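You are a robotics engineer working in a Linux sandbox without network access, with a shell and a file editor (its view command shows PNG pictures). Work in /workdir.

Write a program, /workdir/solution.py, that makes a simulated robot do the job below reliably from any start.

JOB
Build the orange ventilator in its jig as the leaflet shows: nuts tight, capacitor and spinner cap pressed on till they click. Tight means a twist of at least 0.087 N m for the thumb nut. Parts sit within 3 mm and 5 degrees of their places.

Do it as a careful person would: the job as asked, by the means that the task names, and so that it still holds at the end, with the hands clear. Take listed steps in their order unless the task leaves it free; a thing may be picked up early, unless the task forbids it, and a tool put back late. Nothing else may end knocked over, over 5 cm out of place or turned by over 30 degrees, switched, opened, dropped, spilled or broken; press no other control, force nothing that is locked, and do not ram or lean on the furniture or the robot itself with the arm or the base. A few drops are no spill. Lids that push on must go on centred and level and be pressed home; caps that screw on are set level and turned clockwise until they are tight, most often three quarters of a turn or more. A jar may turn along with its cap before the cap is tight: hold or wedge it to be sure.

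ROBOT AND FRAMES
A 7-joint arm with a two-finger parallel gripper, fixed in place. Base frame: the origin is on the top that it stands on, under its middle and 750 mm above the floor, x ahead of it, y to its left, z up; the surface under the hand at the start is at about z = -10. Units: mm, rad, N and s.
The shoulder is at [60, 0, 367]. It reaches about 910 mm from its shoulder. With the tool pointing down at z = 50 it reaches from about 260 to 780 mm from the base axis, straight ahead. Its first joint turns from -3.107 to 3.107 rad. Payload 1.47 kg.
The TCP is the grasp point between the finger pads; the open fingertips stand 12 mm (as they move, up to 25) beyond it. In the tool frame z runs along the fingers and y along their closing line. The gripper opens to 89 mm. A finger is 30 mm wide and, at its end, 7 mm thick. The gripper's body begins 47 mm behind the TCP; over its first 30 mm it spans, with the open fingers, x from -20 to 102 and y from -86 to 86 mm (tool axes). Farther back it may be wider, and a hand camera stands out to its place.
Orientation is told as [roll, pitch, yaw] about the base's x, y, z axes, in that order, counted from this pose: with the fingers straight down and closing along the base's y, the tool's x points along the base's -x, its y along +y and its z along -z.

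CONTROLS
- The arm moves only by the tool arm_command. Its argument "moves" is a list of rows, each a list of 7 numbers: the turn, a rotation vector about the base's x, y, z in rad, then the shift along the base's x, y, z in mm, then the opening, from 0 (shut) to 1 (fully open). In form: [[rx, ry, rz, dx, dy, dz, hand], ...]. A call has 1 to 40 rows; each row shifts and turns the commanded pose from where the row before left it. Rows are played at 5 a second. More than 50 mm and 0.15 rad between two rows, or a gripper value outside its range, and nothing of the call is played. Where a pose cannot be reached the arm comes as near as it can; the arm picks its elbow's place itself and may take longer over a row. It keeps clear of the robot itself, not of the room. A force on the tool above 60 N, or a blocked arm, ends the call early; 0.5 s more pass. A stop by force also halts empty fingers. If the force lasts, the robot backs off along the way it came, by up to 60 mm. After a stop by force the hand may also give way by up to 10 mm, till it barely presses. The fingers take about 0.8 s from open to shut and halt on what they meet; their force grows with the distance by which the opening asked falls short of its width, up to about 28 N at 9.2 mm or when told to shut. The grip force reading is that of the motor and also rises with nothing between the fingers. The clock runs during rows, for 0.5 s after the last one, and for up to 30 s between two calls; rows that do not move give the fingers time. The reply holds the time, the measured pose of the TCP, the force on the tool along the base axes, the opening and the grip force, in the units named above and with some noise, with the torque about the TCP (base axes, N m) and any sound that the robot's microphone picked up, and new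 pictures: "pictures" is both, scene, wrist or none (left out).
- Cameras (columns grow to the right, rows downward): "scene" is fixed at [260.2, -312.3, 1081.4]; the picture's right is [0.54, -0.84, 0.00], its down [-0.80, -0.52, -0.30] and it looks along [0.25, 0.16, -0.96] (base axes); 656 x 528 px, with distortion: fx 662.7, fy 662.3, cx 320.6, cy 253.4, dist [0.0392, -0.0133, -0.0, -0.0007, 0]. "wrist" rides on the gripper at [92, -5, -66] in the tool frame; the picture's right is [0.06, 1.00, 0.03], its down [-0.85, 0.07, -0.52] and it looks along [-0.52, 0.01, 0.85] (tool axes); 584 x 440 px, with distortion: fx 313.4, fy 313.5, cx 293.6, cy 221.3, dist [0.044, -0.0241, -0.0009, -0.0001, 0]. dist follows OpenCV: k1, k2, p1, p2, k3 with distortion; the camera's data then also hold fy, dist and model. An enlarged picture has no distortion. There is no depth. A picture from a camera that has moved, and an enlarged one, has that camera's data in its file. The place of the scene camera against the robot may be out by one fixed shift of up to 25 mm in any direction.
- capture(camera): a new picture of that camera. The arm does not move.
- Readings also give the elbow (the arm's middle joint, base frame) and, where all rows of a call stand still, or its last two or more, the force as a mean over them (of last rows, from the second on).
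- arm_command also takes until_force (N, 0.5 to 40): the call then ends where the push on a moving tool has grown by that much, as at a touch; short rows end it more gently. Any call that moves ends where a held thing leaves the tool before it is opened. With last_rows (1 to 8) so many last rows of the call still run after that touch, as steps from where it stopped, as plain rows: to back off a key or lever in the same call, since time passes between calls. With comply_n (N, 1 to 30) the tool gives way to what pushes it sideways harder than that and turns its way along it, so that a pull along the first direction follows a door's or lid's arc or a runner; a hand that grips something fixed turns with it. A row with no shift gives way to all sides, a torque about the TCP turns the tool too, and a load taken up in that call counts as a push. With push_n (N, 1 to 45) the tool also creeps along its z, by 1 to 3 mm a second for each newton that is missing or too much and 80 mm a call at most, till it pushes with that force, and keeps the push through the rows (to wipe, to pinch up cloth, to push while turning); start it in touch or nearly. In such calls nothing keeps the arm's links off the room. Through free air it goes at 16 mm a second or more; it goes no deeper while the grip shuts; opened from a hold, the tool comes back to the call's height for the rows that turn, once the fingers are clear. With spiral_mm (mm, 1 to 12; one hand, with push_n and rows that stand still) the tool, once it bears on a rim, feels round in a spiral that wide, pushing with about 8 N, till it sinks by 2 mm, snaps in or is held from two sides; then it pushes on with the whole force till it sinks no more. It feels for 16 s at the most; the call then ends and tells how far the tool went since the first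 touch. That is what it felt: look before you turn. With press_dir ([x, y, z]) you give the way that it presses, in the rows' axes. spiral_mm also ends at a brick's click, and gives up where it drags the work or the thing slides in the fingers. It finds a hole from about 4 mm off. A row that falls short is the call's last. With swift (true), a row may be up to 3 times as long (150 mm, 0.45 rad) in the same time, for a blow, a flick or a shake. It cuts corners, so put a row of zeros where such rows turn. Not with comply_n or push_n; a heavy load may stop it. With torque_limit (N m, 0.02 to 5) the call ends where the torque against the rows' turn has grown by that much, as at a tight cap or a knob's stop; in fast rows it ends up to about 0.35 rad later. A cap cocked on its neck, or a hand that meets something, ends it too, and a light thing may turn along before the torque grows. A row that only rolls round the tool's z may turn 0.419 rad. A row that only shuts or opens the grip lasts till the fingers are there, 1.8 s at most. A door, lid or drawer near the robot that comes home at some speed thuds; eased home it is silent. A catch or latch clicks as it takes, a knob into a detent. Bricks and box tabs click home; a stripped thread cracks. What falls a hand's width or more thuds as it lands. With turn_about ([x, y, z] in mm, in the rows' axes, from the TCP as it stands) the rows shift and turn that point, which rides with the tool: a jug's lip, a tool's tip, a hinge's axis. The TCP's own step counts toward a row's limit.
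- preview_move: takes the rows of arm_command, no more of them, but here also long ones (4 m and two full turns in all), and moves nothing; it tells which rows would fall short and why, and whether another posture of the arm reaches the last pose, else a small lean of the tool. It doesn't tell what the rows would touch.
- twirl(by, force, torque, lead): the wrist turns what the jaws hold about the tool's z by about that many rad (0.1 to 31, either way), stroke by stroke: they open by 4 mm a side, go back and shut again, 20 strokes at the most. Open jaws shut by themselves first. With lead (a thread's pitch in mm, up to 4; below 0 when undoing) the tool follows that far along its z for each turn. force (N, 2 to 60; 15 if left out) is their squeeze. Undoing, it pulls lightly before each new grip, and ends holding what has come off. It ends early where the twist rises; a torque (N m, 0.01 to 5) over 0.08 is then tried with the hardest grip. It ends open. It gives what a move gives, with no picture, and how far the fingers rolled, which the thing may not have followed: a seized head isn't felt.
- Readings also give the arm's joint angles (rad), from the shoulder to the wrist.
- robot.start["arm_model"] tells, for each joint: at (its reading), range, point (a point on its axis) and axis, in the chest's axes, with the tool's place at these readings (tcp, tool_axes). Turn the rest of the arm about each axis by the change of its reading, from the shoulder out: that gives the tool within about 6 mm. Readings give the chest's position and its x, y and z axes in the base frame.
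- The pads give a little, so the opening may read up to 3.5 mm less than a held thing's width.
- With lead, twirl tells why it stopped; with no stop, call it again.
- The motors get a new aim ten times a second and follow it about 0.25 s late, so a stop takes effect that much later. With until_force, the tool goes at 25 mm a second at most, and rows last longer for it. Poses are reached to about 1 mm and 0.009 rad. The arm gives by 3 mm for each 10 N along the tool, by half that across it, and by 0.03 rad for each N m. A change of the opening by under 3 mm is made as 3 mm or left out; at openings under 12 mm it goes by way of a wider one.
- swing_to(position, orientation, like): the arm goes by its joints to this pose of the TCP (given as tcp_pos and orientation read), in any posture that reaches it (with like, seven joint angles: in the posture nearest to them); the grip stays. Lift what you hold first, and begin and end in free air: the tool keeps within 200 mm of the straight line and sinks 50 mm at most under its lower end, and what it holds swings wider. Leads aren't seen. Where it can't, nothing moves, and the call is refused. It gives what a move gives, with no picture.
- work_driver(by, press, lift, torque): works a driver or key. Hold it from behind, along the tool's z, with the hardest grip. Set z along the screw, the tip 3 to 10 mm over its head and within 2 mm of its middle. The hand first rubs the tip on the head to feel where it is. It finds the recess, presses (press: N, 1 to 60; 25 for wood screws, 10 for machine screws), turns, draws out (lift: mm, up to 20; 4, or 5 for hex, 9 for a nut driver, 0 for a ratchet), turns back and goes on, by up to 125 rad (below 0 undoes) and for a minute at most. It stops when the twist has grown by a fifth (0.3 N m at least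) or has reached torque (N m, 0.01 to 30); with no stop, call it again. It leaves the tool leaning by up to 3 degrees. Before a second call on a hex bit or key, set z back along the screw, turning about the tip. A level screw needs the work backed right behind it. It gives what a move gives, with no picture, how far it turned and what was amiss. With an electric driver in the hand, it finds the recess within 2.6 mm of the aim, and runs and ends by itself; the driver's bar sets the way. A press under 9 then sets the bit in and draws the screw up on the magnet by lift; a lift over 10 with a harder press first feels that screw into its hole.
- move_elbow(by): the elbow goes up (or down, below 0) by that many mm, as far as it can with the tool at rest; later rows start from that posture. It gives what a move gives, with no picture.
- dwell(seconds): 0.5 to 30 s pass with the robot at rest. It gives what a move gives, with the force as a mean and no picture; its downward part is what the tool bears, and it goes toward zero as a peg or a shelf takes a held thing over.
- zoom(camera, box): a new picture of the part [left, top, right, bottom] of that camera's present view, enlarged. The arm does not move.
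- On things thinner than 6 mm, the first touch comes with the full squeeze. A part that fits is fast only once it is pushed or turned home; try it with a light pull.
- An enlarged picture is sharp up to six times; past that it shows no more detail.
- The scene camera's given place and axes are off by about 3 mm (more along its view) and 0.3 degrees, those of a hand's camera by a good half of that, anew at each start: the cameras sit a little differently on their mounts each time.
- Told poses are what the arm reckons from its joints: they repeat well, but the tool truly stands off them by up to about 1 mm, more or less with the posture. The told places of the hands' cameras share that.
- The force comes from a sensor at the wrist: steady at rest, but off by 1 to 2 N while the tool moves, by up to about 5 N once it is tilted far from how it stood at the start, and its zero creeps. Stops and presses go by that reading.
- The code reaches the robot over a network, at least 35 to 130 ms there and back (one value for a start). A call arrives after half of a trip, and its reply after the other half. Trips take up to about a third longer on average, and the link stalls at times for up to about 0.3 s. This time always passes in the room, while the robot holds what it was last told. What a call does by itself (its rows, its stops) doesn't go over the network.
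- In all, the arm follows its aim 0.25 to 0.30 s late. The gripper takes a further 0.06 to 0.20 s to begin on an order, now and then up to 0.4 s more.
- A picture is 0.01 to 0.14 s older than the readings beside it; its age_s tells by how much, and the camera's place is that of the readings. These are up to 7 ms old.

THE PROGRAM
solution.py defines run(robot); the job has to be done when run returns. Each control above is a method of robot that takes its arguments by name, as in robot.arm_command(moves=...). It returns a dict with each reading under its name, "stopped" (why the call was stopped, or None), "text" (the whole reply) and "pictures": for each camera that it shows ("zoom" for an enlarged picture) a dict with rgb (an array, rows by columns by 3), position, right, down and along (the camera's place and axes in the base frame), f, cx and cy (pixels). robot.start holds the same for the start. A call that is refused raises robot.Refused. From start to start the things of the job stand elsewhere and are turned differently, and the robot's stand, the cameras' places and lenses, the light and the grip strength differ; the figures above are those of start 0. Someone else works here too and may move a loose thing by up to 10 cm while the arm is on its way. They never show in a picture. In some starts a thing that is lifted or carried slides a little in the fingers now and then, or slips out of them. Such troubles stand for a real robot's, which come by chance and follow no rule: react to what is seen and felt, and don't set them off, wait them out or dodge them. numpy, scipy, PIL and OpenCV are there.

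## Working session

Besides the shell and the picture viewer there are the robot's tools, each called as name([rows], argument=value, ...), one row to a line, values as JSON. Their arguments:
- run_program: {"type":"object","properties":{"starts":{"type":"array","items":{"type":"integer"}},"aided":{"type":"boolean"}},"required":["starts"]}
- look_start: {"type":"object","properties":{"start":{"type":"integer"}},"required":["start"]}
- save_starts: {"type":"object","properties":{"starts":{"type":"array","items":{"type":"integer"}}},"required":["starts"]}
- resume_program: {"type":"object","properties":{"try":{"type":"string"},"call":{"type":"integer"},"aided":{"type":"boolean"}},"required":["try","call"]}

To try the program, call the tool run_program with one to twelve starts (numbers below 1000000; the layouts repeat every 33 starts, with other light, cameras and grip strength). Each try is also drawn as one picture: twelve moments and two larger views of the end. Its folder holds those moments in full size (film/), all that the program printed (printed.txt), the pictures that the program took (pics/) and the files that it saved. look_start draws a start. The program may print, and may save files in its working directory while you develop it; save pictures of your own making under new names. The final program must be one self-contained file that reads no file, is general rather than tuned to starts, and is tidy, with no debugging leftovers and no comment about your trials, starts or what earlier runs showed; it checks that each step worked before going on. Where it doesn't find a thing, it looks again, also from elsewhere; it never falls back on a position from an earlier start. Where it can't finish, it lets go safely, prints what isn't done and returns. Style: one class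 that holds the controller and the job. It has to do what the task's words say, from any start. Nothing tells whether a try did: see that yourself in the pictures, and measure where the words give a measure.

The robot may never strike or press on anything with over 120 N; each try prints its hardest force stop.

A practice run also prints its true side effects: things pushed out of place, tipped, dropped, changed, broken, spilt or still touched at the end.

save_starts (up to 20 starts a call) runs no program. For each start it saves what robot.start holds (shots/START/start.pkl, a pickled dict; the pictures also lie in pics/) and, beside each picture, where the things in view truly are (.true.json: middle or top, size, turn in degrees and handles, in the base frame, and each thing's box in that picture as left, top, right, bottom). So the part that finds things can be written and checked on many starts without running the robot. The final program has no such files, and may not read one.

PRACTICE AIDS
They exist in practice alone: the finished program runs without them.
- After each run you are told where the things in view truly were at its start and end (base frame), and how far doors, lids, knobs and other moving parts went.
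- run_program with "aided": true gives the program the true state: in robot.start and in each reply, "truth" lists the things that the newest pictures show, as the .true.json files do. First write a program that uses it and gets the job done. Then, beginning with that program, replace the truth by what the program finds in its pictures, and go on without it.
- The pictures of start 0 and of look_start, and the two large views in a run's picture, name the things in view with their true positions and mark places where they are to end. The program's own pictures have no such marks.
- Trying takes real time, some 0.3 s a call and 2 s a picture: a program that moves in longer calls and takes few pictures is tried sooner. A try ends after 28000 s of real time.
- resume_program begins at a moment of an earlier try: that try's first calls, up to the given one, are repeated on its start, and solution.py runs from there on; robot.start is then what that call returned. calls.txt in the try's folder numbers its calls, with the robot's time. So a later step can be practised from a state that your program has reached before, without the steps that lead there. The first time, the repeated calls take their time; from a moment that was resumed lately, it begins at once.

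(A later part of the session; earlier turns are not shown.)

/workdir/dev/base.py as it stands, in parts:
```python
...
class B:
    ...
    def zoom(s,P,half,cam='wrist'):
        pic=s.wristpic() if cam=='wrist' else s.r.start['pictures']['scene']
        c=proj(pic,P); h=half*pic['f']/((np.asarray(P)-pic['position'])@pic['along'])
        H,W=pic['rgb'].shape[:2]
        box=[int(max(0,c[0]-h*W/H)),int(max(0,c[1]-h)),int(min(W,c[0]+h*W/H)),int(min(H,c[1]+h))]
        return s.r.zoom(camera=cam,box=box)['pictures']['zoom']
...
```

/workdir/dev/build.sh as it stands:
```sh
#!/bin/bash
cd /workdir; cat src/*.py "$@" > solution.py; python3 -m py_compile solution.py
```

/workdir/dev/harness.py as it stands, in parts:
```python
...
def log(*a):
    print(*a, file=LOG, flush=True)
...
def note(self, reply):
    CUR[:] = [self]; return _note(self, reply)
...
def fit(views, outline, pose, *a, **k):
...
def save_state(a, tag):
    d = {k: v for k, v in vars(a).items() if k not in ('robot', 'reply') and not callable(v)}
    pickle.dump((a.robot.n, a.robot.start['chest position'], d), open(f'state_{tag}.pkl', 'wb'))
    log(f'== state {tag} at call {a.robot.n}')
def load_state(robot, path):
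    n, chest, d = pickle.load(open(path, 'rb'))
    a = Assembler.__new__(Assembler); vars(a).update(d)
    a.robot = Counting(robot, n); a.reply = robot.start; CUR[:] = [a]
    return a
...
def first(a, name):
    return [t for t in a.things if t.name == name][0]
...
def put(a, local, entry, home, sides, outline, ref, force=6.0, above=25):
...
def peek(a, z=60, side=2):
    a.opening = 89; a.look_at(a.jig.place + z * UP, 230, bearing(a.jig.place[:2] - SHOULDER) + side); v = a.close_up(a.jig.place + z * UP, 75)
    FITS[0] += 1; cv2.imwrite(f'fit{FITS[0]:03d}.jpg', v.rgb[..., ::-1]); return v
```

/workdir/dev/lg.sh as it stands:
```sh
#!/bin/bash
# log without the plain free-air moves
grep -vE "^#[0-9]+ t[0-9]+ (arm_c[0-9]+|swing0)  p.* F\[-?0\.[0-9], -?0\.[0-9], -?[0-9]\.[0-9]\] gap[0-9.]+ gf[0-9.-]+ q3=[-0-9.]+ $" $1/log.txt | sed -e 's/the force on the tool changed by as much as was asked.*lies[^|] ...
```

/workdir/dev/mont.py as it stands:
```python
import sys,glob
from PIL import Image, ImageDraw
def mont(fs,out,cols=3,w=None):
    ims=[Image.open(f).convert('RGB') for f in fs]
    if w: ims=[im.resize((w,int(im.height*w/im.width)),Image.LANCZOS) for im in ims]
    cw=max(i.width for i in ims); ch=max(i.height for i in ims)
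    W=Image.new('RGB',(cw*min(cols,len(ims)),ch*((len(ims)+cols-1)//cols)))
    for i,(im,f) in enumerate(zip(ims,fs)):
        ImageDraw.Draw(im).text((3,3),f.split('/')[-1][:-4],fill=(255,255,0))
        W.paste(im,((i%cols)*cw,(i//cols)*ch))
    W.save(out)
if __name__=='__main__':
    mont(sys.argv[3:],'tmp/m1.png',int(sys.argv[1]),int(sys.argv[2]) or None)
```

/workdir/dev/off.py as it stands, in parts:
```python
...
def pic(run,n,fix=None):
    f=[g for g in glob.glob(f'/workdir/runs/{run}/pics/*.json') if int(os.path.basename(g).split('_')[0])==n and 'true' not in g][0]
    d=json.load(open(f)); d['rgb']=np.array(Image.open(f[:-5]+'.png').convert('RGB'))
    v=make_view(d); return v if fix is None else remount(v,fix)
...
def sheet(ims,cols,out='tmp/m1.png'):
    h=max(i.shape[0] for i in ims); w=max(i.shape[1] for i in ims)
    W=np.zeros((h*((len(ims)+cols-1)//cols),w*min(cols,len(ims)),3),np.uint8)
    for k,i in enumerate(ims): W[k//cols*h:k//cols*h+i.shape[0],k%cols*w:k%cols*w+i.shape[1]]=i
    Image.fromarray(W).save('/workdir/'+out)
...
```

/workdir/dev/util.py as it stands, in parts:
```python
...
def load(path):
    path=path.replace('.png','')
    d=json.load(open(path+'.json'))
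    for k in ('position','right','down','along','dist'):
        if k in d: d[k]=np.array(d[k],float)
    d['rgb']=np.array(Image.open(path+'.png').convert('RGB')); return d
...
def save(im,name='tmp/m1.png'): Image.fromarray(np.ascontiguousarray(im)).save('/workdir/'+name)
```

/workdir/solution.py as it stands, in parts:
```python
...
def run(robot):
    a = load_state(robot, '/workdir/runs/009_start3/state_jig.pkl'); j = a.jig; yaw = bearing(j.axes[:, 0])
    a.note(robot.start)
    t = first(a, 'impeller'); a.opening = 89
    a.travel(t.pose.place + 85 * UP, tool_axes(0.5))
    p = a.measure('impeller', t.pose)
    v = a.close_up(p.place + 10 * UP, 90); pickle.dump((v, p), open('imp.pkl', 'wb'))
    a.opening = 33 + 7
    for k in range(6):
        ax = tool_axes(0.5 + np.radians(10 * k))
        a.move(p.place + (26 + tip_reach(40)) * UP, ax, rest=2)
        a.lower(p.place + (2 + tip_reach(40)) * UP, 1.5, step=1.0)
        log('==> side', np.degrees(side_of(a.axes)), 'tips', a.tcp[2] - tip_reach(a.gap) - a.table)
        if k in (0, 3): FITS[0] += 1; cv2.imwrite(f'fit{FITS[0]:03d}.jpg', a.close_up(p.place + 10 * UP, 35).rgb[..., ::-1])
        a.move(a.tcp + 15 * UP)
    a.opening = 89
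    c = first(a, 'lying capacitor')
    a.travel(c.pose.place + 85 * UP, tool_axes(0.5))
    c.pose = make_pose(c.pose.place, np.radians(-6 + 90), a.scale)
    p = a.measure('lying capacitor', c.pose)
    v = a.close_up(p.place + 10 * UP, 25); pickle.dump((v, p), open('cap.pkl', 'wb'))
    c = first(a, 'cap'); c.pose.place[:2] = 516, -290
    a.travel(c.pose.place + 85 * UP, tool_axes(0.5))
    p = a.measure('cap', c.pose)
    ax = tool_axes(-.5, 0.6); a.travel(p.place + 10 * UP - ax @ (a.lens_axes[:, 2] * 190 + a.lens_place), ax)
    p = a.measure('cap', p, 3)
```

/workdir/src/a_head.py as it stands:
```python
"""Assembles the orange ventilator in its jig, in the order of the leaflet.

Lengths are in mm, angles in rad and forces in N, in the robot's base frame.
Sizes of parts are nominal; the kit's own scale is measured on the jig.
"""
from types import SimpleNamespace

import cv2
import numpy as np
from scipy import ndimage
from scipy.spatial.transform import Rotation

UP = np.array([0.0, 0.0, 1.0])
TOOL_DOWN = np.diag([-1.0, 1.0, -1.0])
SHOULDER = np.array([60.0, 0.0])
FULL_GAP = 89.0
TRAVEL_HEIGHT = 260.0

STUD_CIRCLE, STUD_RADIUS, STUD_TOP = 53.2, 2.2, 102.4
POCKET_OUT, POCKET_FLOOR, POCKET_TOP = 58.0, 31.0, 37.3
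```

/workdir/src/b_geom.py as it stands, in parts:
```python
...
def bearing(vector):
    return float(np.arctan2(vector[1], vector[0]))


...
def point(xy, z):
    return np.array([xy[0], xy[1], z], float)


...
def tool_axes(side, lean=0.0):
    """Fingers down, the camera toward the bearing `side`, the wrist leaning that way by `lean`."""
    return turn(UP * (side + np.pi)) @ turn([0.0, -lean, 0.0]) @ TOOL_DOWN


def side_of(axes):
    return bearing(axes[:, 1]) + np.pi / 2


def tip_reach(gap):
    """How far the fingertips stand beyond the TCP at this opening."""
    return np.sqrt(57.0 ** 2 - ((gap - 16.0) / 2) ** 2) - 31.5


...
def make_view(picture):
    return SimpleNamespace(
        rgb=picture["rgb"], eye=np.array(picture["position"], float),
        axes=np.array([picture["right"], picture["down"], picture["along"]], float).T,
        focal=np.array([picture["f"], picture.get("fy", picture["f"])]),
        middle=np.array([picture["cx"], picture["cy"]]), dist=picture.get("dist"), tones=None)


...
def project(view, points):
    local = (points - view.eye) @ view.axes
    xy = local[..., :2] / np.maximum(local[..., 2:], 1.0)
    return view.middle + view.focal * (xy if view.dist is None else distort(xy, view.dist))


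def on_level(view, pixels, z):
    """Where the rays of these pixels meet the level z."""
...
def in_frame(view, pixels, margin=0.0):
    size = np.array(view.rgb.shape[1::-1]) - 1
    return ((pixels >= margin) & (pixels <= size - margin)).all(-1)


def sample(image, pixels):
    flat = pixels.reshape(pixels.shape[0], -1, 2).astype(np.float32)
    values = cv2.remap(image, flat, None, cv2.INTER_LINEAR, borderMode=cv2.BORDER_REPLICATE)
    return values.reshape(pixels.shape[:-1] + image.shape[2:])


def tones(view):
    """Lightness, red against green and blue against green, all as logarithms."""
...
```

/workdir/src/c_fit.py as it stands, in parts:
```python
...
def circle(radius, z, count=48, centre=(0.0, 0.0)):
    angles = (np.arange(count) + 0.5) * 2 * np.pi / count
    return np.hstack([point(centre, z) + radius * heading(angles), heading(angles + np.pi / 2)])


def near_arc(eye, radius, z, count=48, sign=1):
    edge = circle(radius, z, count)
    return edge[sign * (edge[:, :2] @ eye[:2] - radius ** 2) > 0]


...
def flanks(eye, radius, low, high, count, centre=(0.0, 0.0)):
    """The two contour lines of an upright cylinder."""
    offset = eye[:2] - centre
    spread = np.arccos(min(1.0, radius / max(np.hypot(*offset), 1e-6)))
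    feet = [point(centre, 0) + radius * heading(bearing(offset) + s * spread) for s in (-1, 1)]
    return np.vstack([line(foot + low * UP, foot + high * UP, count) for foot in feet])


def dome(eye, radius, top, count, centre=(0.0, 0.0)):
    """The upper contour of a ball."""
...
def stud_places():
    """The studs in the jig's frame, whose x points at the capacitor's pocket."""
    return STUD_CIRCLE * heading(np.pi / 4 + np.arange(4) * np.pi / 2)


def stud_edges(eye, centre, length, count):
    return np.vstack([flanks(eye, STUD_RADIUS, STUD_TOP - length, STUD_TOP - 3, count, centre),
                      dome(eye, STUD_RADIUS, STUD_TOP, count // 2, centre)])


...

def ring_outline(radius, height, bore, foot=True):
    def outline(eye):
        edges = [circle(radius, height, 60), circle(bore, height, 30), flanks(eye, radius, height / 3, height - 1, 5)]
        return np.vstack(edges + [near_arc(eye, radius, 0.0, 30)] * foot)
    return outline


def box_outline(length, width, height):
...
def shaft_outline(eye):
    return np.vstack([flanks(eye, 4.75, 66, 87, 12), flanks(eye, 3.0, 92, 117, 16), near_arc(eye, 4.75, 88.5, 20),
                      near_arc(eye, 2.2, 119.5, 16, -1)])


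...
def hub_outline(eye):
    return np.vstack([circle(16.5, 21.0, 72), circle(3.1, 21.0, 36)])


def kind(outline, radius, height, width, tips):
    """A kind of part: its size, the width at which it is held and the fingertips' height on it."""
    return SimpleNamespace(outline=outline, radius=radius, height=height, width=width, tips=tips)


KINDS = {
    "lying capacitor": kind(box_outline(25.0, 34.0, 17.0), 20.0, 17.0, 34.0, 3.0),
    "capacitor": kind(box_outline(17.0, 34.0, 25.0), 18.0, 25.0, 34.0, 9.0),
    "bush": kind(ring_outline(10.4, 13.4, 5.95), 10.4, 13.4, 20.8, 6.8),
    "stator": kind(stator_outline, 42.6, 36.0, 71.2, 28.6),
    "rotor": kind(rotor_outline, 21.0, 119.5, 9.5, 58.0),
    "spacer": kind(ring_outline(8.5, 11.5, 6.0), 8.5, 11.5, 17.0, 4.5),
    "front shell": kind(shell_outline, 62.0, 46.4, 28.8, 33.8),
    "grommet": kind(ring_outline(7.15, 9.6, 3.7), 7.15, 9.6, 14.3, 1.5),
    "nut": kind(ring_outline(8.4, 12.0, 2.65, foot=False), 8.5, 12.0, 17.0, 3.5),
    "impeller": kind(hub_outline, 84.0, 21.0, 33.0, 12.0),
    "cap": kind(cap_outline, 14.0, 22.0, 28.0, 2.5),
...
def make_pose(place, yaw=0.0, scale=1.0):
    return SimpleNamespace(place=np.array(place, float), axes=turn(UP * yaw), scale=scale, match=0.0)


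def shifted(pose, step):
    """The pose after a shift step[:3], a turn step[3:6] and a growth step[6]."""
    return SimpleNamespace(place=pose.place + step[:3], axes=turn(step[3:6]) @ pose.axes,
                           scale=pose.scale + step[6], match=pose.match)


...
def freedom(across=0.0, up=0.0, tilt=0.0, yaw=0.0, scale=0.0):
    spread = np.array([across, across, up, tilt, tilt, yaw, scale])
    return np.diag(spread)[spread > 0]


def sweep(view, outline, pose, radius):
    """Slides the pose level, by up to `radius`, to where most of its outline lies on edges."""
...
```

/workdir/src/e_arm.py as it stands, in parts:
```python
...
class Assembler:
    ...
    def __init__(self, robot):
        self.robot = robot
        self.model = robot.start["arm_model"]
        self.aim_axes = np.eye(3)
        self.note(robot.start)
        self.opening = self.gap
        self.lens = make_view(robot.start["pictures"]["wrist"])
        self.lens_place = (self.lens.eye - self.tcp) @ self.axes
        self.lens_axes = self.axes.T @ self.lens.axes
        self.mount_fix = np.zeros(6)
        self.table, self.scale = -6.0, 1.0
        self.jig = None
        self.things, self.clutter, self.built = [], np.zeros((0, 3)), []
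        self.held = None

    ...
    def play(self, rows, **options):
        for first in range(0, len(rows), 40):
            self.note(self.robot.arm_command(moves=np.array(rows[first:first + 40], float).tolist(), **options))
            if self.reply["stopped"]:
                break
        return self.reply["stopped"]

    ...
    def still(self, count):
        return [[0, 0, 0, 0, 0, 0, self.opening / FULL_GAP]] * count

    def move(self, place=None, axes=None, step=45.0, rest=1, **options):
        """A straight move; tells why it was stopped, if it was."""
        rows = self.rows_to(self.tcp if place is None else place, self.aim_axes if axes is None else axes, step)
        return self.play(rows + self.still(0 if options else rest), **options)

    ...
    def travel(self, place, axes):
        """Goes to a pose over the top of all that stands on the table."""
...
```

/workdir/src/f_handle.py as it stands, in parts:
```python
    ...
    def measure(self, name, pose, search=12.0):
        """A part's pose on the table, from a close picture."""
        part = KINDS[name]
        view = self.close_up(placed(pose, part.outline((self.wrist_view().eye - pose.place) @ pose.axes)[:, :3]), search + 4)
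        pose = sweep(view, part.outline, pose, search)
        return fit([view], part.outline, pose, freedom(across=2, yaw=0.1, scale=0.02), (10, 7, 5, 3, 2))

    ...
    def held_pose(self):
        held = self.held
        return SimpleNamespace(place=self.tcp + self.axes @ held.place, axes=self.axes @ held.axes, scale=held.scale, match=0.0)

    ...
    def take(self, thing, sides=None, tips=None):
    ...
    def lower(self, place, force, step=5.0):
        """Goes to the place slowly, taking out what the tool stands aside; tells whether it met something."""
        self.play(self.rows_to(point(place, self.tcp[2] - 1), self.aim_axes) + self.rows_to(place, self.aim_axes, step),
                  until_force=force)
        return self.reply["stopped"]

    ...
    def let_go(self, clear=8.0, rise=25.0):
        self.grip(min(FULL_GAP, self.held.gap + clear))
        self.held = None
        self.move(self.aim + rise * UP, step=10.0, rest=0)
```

View /workdir/tmp/m1.png

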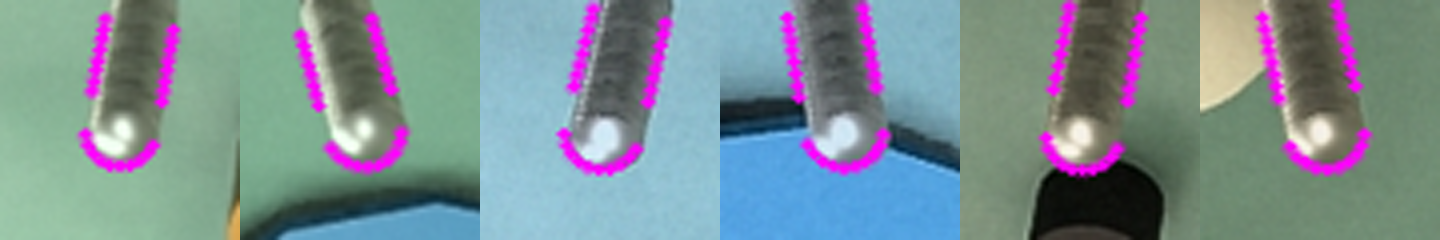

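```bash
cd /workdir && python3 - <<'E'
s=open('src/a_head.py').read()
s=s.replace("STUD_CIRCLE, STUD_RADIUS, STUD_TOP = 53.2, 2.2, 102.4","STUD_CIRCLE, STUD_TOP = 53.12, 104.6")
open('src/a_head.py','w').write(s)
s=open('src/c_fit.py').read()
a=s.index('def stud_edges'); b=s.index('def ring_outline')
s=s[:a]+'''def thread_edges(eye, stud):
    return np.vstack([flanks(eye, 2.4, STUD_TOP - 12, STUD_TOP - 4, 8, stud[:2]), dome(eye, 2.4, STUD_TOP, 12, stud[:2])])


def studs_outline(eye):
    return np.vstack([np.vstack([thread_edges(eye, stud), flanks(eye, 2.05, 60, 88, 8, stud[:2])]) for stud in stud_places()])


def seat_outline(eye):
    return np.vstack([circle(14.33, 26.1, 72), circle(5.42, 20.3, 36)])


def jig_outline(eye):
    return np.vstack([seat_outline(eye), studs_outline(eye)])


'''+s[b:]
s=s.replace("flanks(eye, 4.75, 66, 87, 12), flanks(eye, 3.0, 92, 117, 16), near_arc(eye, 4.75, 88.5, 20),\n                      near_arc(eye, 2.2, 119.5, 16, -1)","flanks(eye, 4.78, 72, 87, 10), flanks(eye, 2.85, 92, 116, 16), near_arc(eye, 4.78, 88.4, 20),\n                      circle(1.7, 118.7, 16)")
s=s.replace("circle(16.5, 21.0, 72), circle(3.1, 21.0, 36)","circle(20.85, 20.7, 72), circle(3.1, 20.7, 36)")
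s=s.replace("kind(hub_outline, 84.0, 21.0, 33.0, 12.0)","kind(hub_outline, 90.0, 20.7, 41.7, 14.0)")
s=s.replace("ring_outline(10.4, 13.4, 5.95), 10.4, 13.4, 20.8","ring_outline(10.22, 13.0, 5.87), 10.2, 13.0, 20.4")
s=s.replace("ring_outline(8.5, 11.5, 6.0)","ring_outline(8.5, 11.3, 6.0)")
s=s.replace("ring_outline(7.15, 9.6, 3.7), 7.15, 9.6, 14.3","ring_outline(7.03, 9.3, 3.6), 7.0, 9.3, 14.1")
s=s.replace("box_outline(25.0, 34.0, 17.0)","box_outline(24.4, 33.8, 16.4)").replace("box_outline(17.0, 34.0, 25.0)","box_outline(16.4, 33.8, 24.4)")
open('src/c_fit.py','w').write(s)
E
cat > dev/t1.py <<'E'
@guarded
def run(robot):
    a = load_state(robot, '/workdir/runs/015_start3/state_tight.pkl'); j = a.jig; yaw = bearing(j.axes[:, 0])
    a.note(robot.start)
    t = first(a, 'impeller'); a.opening = 89
    a.travel(t.pose.place + 85 * UP, tool_axes(0.5))
    t.pose = p = a.measure('impeller', t.pose)
    a.opening = 41.7 + 7
    for k in range(6):
        ax = tool_axes(0.5 + np.radians(10 * k))
        a.move(p.place + (24 + tip_reach(48)) * UP, ax, rest=2)
        a.lower(p.place + (2 + tip_reach(48)) * UP, 1.5, step=1.0)
        log('==> side', np.degrees(side_of(a.axes)), 'tips', a.tcp[2] - tip_reach(a.gap) - a.table)
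        a.move(point(a.tcp, a.table + 50))
    quarters = yaw + np.arange(4) * np.pi / 2
    rot = shifted(j, np.array([0, 0, 23., 0, 0, 0, 0]))
    a.take(t)
    put(a, (0, 0), 142, 108, quarters, shaft_outline, rot, 8, above=12)
    a.let_go(rise=40); peek(a, 110); save_state(a, 'imp')
    c = first(a, 'cap'); c.pose.place[:2] = 516, -290
    a.take(c)
    put(a, (0, 0), 142, 120, quarters, shaft_outline, rot, 8, above=16)
    save_state(a, 'capon')
    for f in (15, 25, 35, 45):
        a.play(a.still(5), push_n=f); log('  foot', a.held_pose().place[2] - a.table)
    a.let_go(rise=40); peek(a, 110)
E
dev/build.sh dev/harness.py dev/t1.py
```

```text
(no output)
```

resume_program(try="015_start3", call=230)

```text
start 3: the program ran to its end; ended at 486 s after 70 calls; force stops 0; side effects: none; picture: runs/017_start3/film.png
truly, at the start (base frame, mm): bronze bush middle [428.0, -226.0, 3.0], turned -41.0 degrees; bronze bush middle [594.0, -240.0, 3.0], turned 41.0 degrees; wound stator middle [261.0, 201.0, 14.0], turned 70.0 degrees; motor rotor middle [359.0, -5.0, 56.0], turned 95.0 degrees; nylon spacer middle [571.0, -341.0, 2.0], turned -157.0 degrees; front shell middle [475.0, 61.0, 20.0], turned 42.0 degrees; black grommet middle [277.0, -147.0, 1.0], turned 93.0 degrees; black grommet middle [643.0, -243.0, 1.0], turned -59.0 degrees; black grommet middle [632.0, -325.0, 1.0], turned 20.0 degrees; black grommet middle [519.0, -240.0, 1.0], turned 29.0 degrees; fan impeller middle [732.0, -184.0, 7.0], turned -49.0 degrees; thumb nut middle [432.0, -307.0, 3.0], turned 157.0 degrees; thumb nut middle [380.0, -162.0, 3.0], turned -173.0 degrees; thumb nut middle [224.0, -32.0, 3.0], turned 177.0 degrees; thumb nut middle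 [546.0, -417.0, 3.0], turned -92.0 degrees; run capacitor middle [335.0, -214.0, 5.0], turned -6.0 degrees
truly, at the end (base frame, mm): wound stator middle [527.0, -104.0, 43.0], turned -15.0 degrees; motor rotor middle [527.0, -105.0, 79.0], turned 56.0 degrees; front shell middle [527.0, -105.0, 71.0], turned 50.0 degrees; black grommet middle [531.0, -158.0, 85.0], turned 78.0 degrees; black grommet middle [643.0, -243.0, 1.0], turned -59.0 degrees; black grommet middle [632.0, -325.0, 1.0], turned 20.0 degrees; black grommet middle [519.0, -240.0, 1.0], turned 29.0 degrees; fan impeller middle [730.0, -186.0, 7.0], turned -49.0 degrees; thumb nut middle [531.0, -158.0, 96.0], turned -41.0 degrees; thumb nut middle [380.0, -162.0, 3.0], turned -173.0 degrees; thumb nut middle [224.0, -32.0, 3.0], turned 177.0 degrees; thumb nut middle [546.0, -417.0, 3.0], turned -92.0 degrees; run capacitor middle [335.0, -214.0, 5.0], turned -6.0 degrees; spinner cap middle [527.0, -105.0, 141.0], turned 129.0 degrees; rear shell middle [520.0, -112.0, 54.0], turned -40.0 degrees; leaflet middle [763.0, 81.0, 132.0], turned -40.0 degrees
```

```bash
cd /workdir; dev/lg.sh runs/017_start3 300| grep -v "until_force': 1.5"; python3 dev/mont.py 6 300 runs/017_start3/fit*.jpg
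```

```text
  fit1 measure match 0.93 at [ 734.73 -177.57   -3.86] moved [-0.17 -0.07  0.  ] turn [0. 0. 0.] scale 0.995
==> side 28.911373199481126 tips 19.139752225532703
==> side 38.82365764814031 tips 18.539752225532702
==> side 48.50641520074692 tips 18.839752225532706
==> side 58.59024321177856 tips 18.939752225532708
==> side 68.78889196510723 tips 18.439752225532708
==> side 78.58647026184428 tips 18.539752225532702
  fit2 measure match 0.93 at [ 733.7  -177.25   -3.86] moved [ 0.04 -0.05  0.  ] turn [ 0.  0. -0.] scale 0.997
#258 t427 arm_c4 {'until_force': 4.0} p[734.5, -177.2, 36.7] e[0.8,0.1,2.5] r[1,-2,0] F[-0.6, 0.5, 3.3] gap56.0 gf0.1 q3=0.1 
#259 t429 arm_c1  p[736.4, -177.7, 41.4] e[1.9,-0.5,4.7] r[1,-3,0] F[-0.9, 1.2, 9.6] gap0.0 gf22.2 q3=0.1 
  fit3 take match 0.07 at [ 733.51 -178.06   -3.86] moved [-0.19 -0.81  0.  ] turn [0. 0. 0.] scale 0.994
#261 t430 arm_c2  p[732.9, -176.9, 47.6] e[-3.5,0.8,-8.8] r[3,2,0] F[0.0, 0.4, 0.2] gap0.0 gf22.1 q3=0.1 stopped in row 2: the held thing left the tool; the commanded pose is now the measured one
  fit4 sight match 0.07 at [ 525.36 -104.35  149.69] moved [ 0.2   0.04 -0.48] turn [ 0.57 -0.5  -0.  ] scale 0.994
  fit5 sight match 0.24 at [ 525.78 -104.87   19.14] moved [ 0.06 -0.02  0.  ] turn [0. 0. 0.] scale 1.001
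  aside [  0.19  -0.98 145.95]
#268 t440 arm_c18 {'until_force': 8} p[526.7, -102.2, 163.4] e[0.2,-0.2,17.5] r[-4,6,-1] F[0.1, 0.9, 0.7] gap0.0 gf22.2 q3=0.2 stopped in row 14: F
  ==> foot at [ -0.11  -0.38 121.55] in kit units 121.41455350561542
== state imp at call 274
  fit7 measure match 0.83 at [ 516.99 -290.93   -3.86] moved [-0.02 -0.01  0.  ] turn [ 0.  0. -0.] scale 0.997
#280 t458 arm_c7 {'until_force': 4.0} p[516.9, -291.5, 23.8] e[-0.1,-0.6,-0.0] r[4,1,-2] F[0.0, 0.5, 0.3] gap42.3 gf0.0 q3=-0.0 
  fit8 take match 0.68 at [ 516.64 -291.21   -3.86] moved [-0.36 -0.28  0.  ] turn [0. 0. 0.] scale 0.989
  fit9 sight match 0.67 at [ 525.61 -104.52  153.56] moved [-0.65  0.33 -0.78] turn [-0.47 -0.54 -0.  ] scale 0.989
  fit10 sight match 0.77 at [ 526.32 -104.75   19.14] moved [0.6 0.1 0. ] turn [0. 0. 0.] scale 1.001
  aside [ -0.12   0.03 145.72]
#290 t469 arm_c13 {'until_force': 8} p[527.0, -105.2, 159.0] e[0.6,-0.5,18.1] r[2,-1,1] F[0.2, 0.2, 0.9] gap28.0 gf27.3 q3=0.1 stopped in row 9: F
  ==> foot at [  0.68  -0.47 134.12] in kit units 133.9677664492861
== state capon at call 290
#291 t471 arm_c5 {'push_n': 15} p[529.1, -105.7, 159.0] e[2.1,-0.5,0.0] r[0,-4,1] F[-2.9, 0.2, 14.3] gap28.0 gf27.8 q3=0.1 
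  foot 134.1153307624406
#292 t472 arm_c5 {'push_n': 25} p[529.9, -106.4, 158.5] e[0.8,-0.7,-0.5] r[-4,-6,1] F[-6.6, -0.2, 23.5] gap28.0 gf27.3 q3=0.1 
  foot 133.61598309446288
#293 t474 arm_c5 {'push_n': 35} p[530.6, -106.7, 158.2] e[0.7,-0.3,-0.3] r[-3,-11,1] F[-10.7, 1.1, 34.6] gap28.0 gf28.0 q3=0.1 
  foot 133.3168164599334
#294 t476 arm_c5 {'push_n': 45} p[532.2, -107.8, 149.5] e[1.6,-1.1,-8.7] r[-5,-14,1] F[-11.1, -0.2, 39.7] gap28.0 gf28.2 q3=0.1 heard: snap
  foot 124.61824717036512
```

View /workdir/tmp/m1.png

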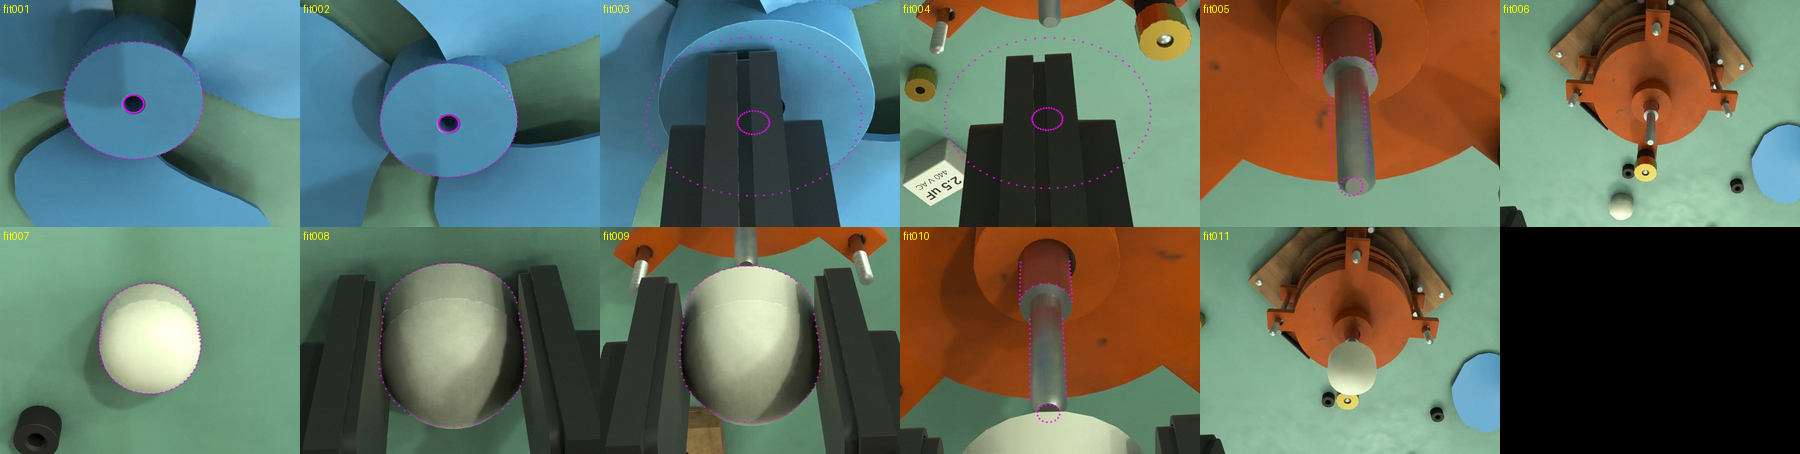

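```bash
cd /workdir && python3 - <<'E' 2>&1 | tail -50
exec(open('/workdir/dev/off.py').read())
n,_,S=pickle.load(open('runs/009_start3/state_jig.pkl','rb')); fx=S['mount_fix']; T=S['table']
P=lambda r,*ns:[pic(r+'_start3',n,fx) for n in ns]
V=P('004',81,78)+P('016',41)+P('015',*[int(os.path.basename(f)[:3]) for f in sorted(glob.glob('runs/015_start3/pics/*zoom.png'))[-3:]])
c=make_pose((734.71,-177.51,T))
DT=[];offs=[]
for v in V:
    p=fit([v],hub_outline,sweep(v,hub_outline,c,5),freedom(across=2),(5,3,2)); v.eye=v.eye-(p.place-c.place)
    m=(tones(v)[...,2]>0.02).astype(np.uint8); m=cv2.morphologyEx(m,cv2.MORPH_OPEN,np.ones((3,3)))
    DT.append(np.maximum(cv2.distanceTransform(m,2,3),cv2.distanceTransform(1-m,2,3))*np.linalg.norm(v.eye-c.place)/v.focal[0]); 
    if len(DT)==1: m0=m
    print(p.match,(v.eye-c.place).round())
cs=max(cv2.findContours(m0,cv2.RETR_EXTERNAL,cv2.CHAIN_APPROX_NONE)[0],key=len)[:,0][::6].astype(float)
zs=np.arange(-1,24,.25); E=[]
for z in zs:
    X=on_level(V[0],cs,T+z); e=0
    for v,d in zip(V[1:],DT[1:]):
        px=project(v,X); e=e+np.where(in_frame(v,px),np.minimum(sample(d.astype(np.float32),px[None])[0],2),1)
    E.append(e)
z=zs[np.argmin(E,0)]; X=np.array([on_level(V[0],q,T+h) for q,h in zip(cs,z)])-c.place
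im=np.full((900,900,3),255,np.uint8); k=7
cv2.circle(im,(450,450),int(20.85*k),(0,0,0),1)
for r in (30,40,50,60): cv2.circle(im,(450,450),r*k,(210,210,210),1)
for x in X:
    u,w=int(450+x[0]*k),int(450-x[1]*k); cv2.circle(im,(u,w),2,(255,0,0),-1); cv2.putText(im,f'{x[2]:.0f}',(u+4,w+4),0,.38,(0,0,255),1)
Image.fromarray(im).save('tmp/m1.png'); np.save('tmp/blade.npy',X)
E
```

```text
0.9814814814814815 [-17. -19. 260.]
0.8611111111111112 [ -62. -193.  210.]
0.9907407407407407 [ 77.  34. 152.]
0.8055555555555556 [ 40.  82. 181.]
0.9629629629629629 [-69.  66. 182.]
0.9444444444444444 [  24. -102.  183.]
```

View /workdir/tmp/m1.png

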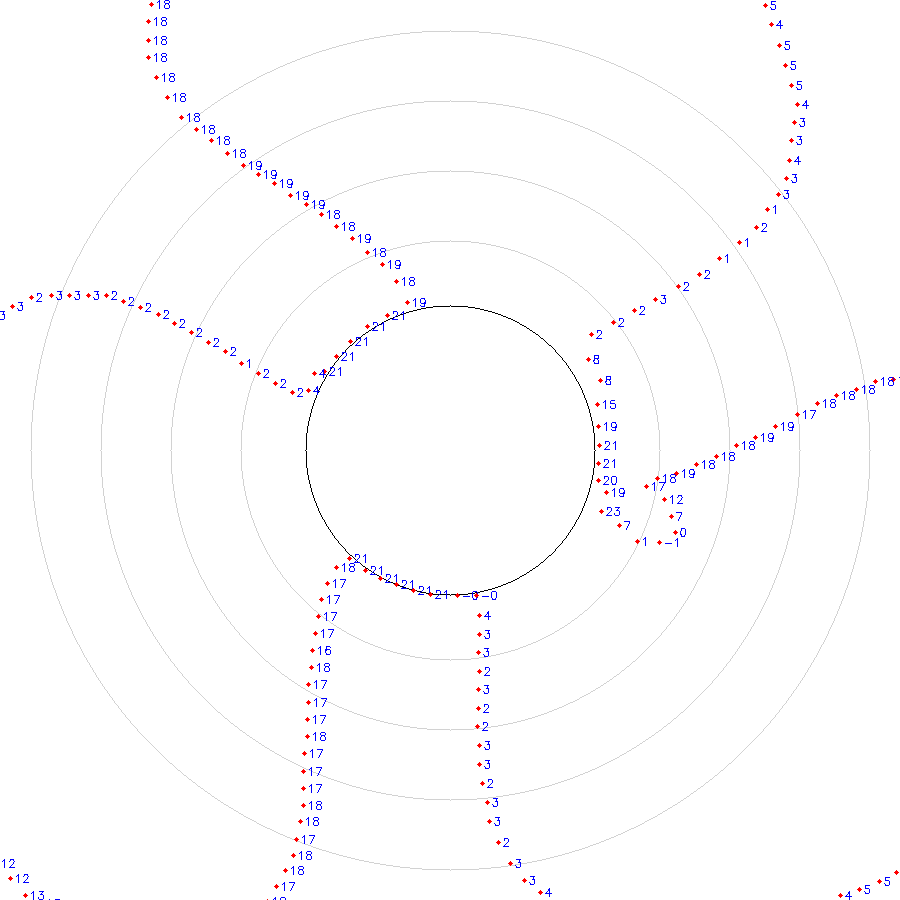

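```bash
cd /workdir && python3 - <<'E' 2>&1 | tail -50
exec(open('/workdir/dev/off.py').read())
X=np.load('tmp/blade.npy'); r=np.hypot(X[:,0],X[:,1]); ph=(np.degrees(np.arctan2(X[:,1],X[:,0]))-107+100)%120-100
for lo in range(24,96,8):
    m=(r>lo)&(r<=lo+8)
    print(lo+4,[(round(np.median(r[k]),1),round(np.median(ph[k]),1),round(np.median(X[k,2]),1)) for k in (m&(X[:,2]<9),m&(X[:,2]>13)) if k.any()],end=' | ')
print(r.max())
def table_hue(view,centre):
    ring=np.vstack([circle(rad,0,200)[:,:3] for rad in range(100,240,10)])+centre
    px=project(view,ring); hue=sample(tones(view),px[in_frame(view,px)][None])[0]
    hue=hue[hue[:,1]<-0.03]
    return np.median(hue,0)
def not_table(view,typical):
    tone=tones(view); ground=np.broadcast_to(np.float32(typical),tone.shape)
    for dark,tol,sig in ((1.0,0.16,40),(0.8,0.11,20),(0.7,0.10,10)):
        d=tone-ground
        bare=((np.hypot(d[...,1],d[...,2])<tol)&(d[...,0]>-dark)&(d[...,0]<0.6*dark)).astype(np.float32)
        bare=cv2.erode(bare,np.ones((3,3)))
        ground=(cv2.GaussianBlur(tone*bare[...,None],(0,0),sig)+0.01*ground)/(cv2.GaussianBlur(bare,(0,0),sig)+0.01)[...,None]
    d=tone-ground
    return (np.hypot(d[...,1],d[...,2])>0.11)|(d[...,0]<-0.7)|(d[...,0]>0.35)
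ims=[]
for f in sorted(glob.glob('runs/00[78]_start*/data.pkl')):
    D=pickle.load(open(f,'rb'))
    if 'survey' not in D or len(D['survey'])<3: continue
    v=D['survey'][1]
    if isinstance(v,dict): v=make_view(v)
    c=on_level(v,v.middle,-5); t=table_hue(v,c); print(f,t)
    m=not_table(v,t); im=v.rgb.copy(); cv2.drawContours(im,cv2.findContours(m.astype(np.uint8),cv2.RETR_LIST,cv2.CHAIN_APPROX_NONE)[0],-1,(255,0,255),1); ims.append(im)
sheet(ims[-6:],3)
E
```

```text
28 [(np.float64(28.0), np.float64(-67.9), np.float64(2.5)), (np.float64(28.3), np.float64(2.7), np.float64(17.5))] | 36 [(np.float64(34.5), np.float64(-70.2), np.float64(2.2)), (np.float64(35.5), np.float64(9.7), np.float64(18.1))] | 44 [(np.float64(43.6), np.float64(-71.6), np.float64(2.0)), (np.float64(43.6), np.float64(15.3), np.float64(18.5))] | 52 [(np.float64(51.2), np.float64(-71.2), np.float64(2.5)), (np.float64(52.8), np.float64(18.0), np.float64(17.5))] | 60 [(np.float64(59.6), np.float64(-68.7), np.float64(3.0)), (np.float64(59.8), np.float64(-98.5), np.float64(17.8))] | 68 [(np.float64(68.9), np.float64(-62.8), np.float64(3.2)), (np.float64(67.4), np.float64(-98.7), np.float64(18.1))] | 76 [(np.float64(77.5), np.float64(-53.0), np.float64(3.8)), (np.float64(76.8), np.float64(16.8), np.float64(17.5))] | 84 [(np.float64(85.1), np.float64(-35.0), np.float64(6.4)), (np.float64(85.2), np.float64(2.7), np.float64(15.4))] | 92 [(np.float64(88.2), np.float64(-20.6), np.float64(6.6))] | 88.52940507021037
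runs/007_start10/data.pkl [ 5.   -0.22 -0.05]
runs/007_start15/data.pkl [ 4.78 -0.28 -0.25]
runs/007_start18/data.pkl [ 4.66 -0.23 -0.08]
runs/007_start19/data.pkl [ 4.74 -0.12 -0.13]
runs/007_start5/data.pkl [ 4.91 -0.13 -0.12]
runs/007_start8/data.pkl [ 4.8  -0.19 -0.25]
runs/008_start0/data.pkl [ 5.06 -0.2   0.08]
runs/008_start19/data.pkl [ 4.75 -0.12 -0.13]
runs/008_start3/data.pkl [ 4.91 -0.25 -0.17]
```

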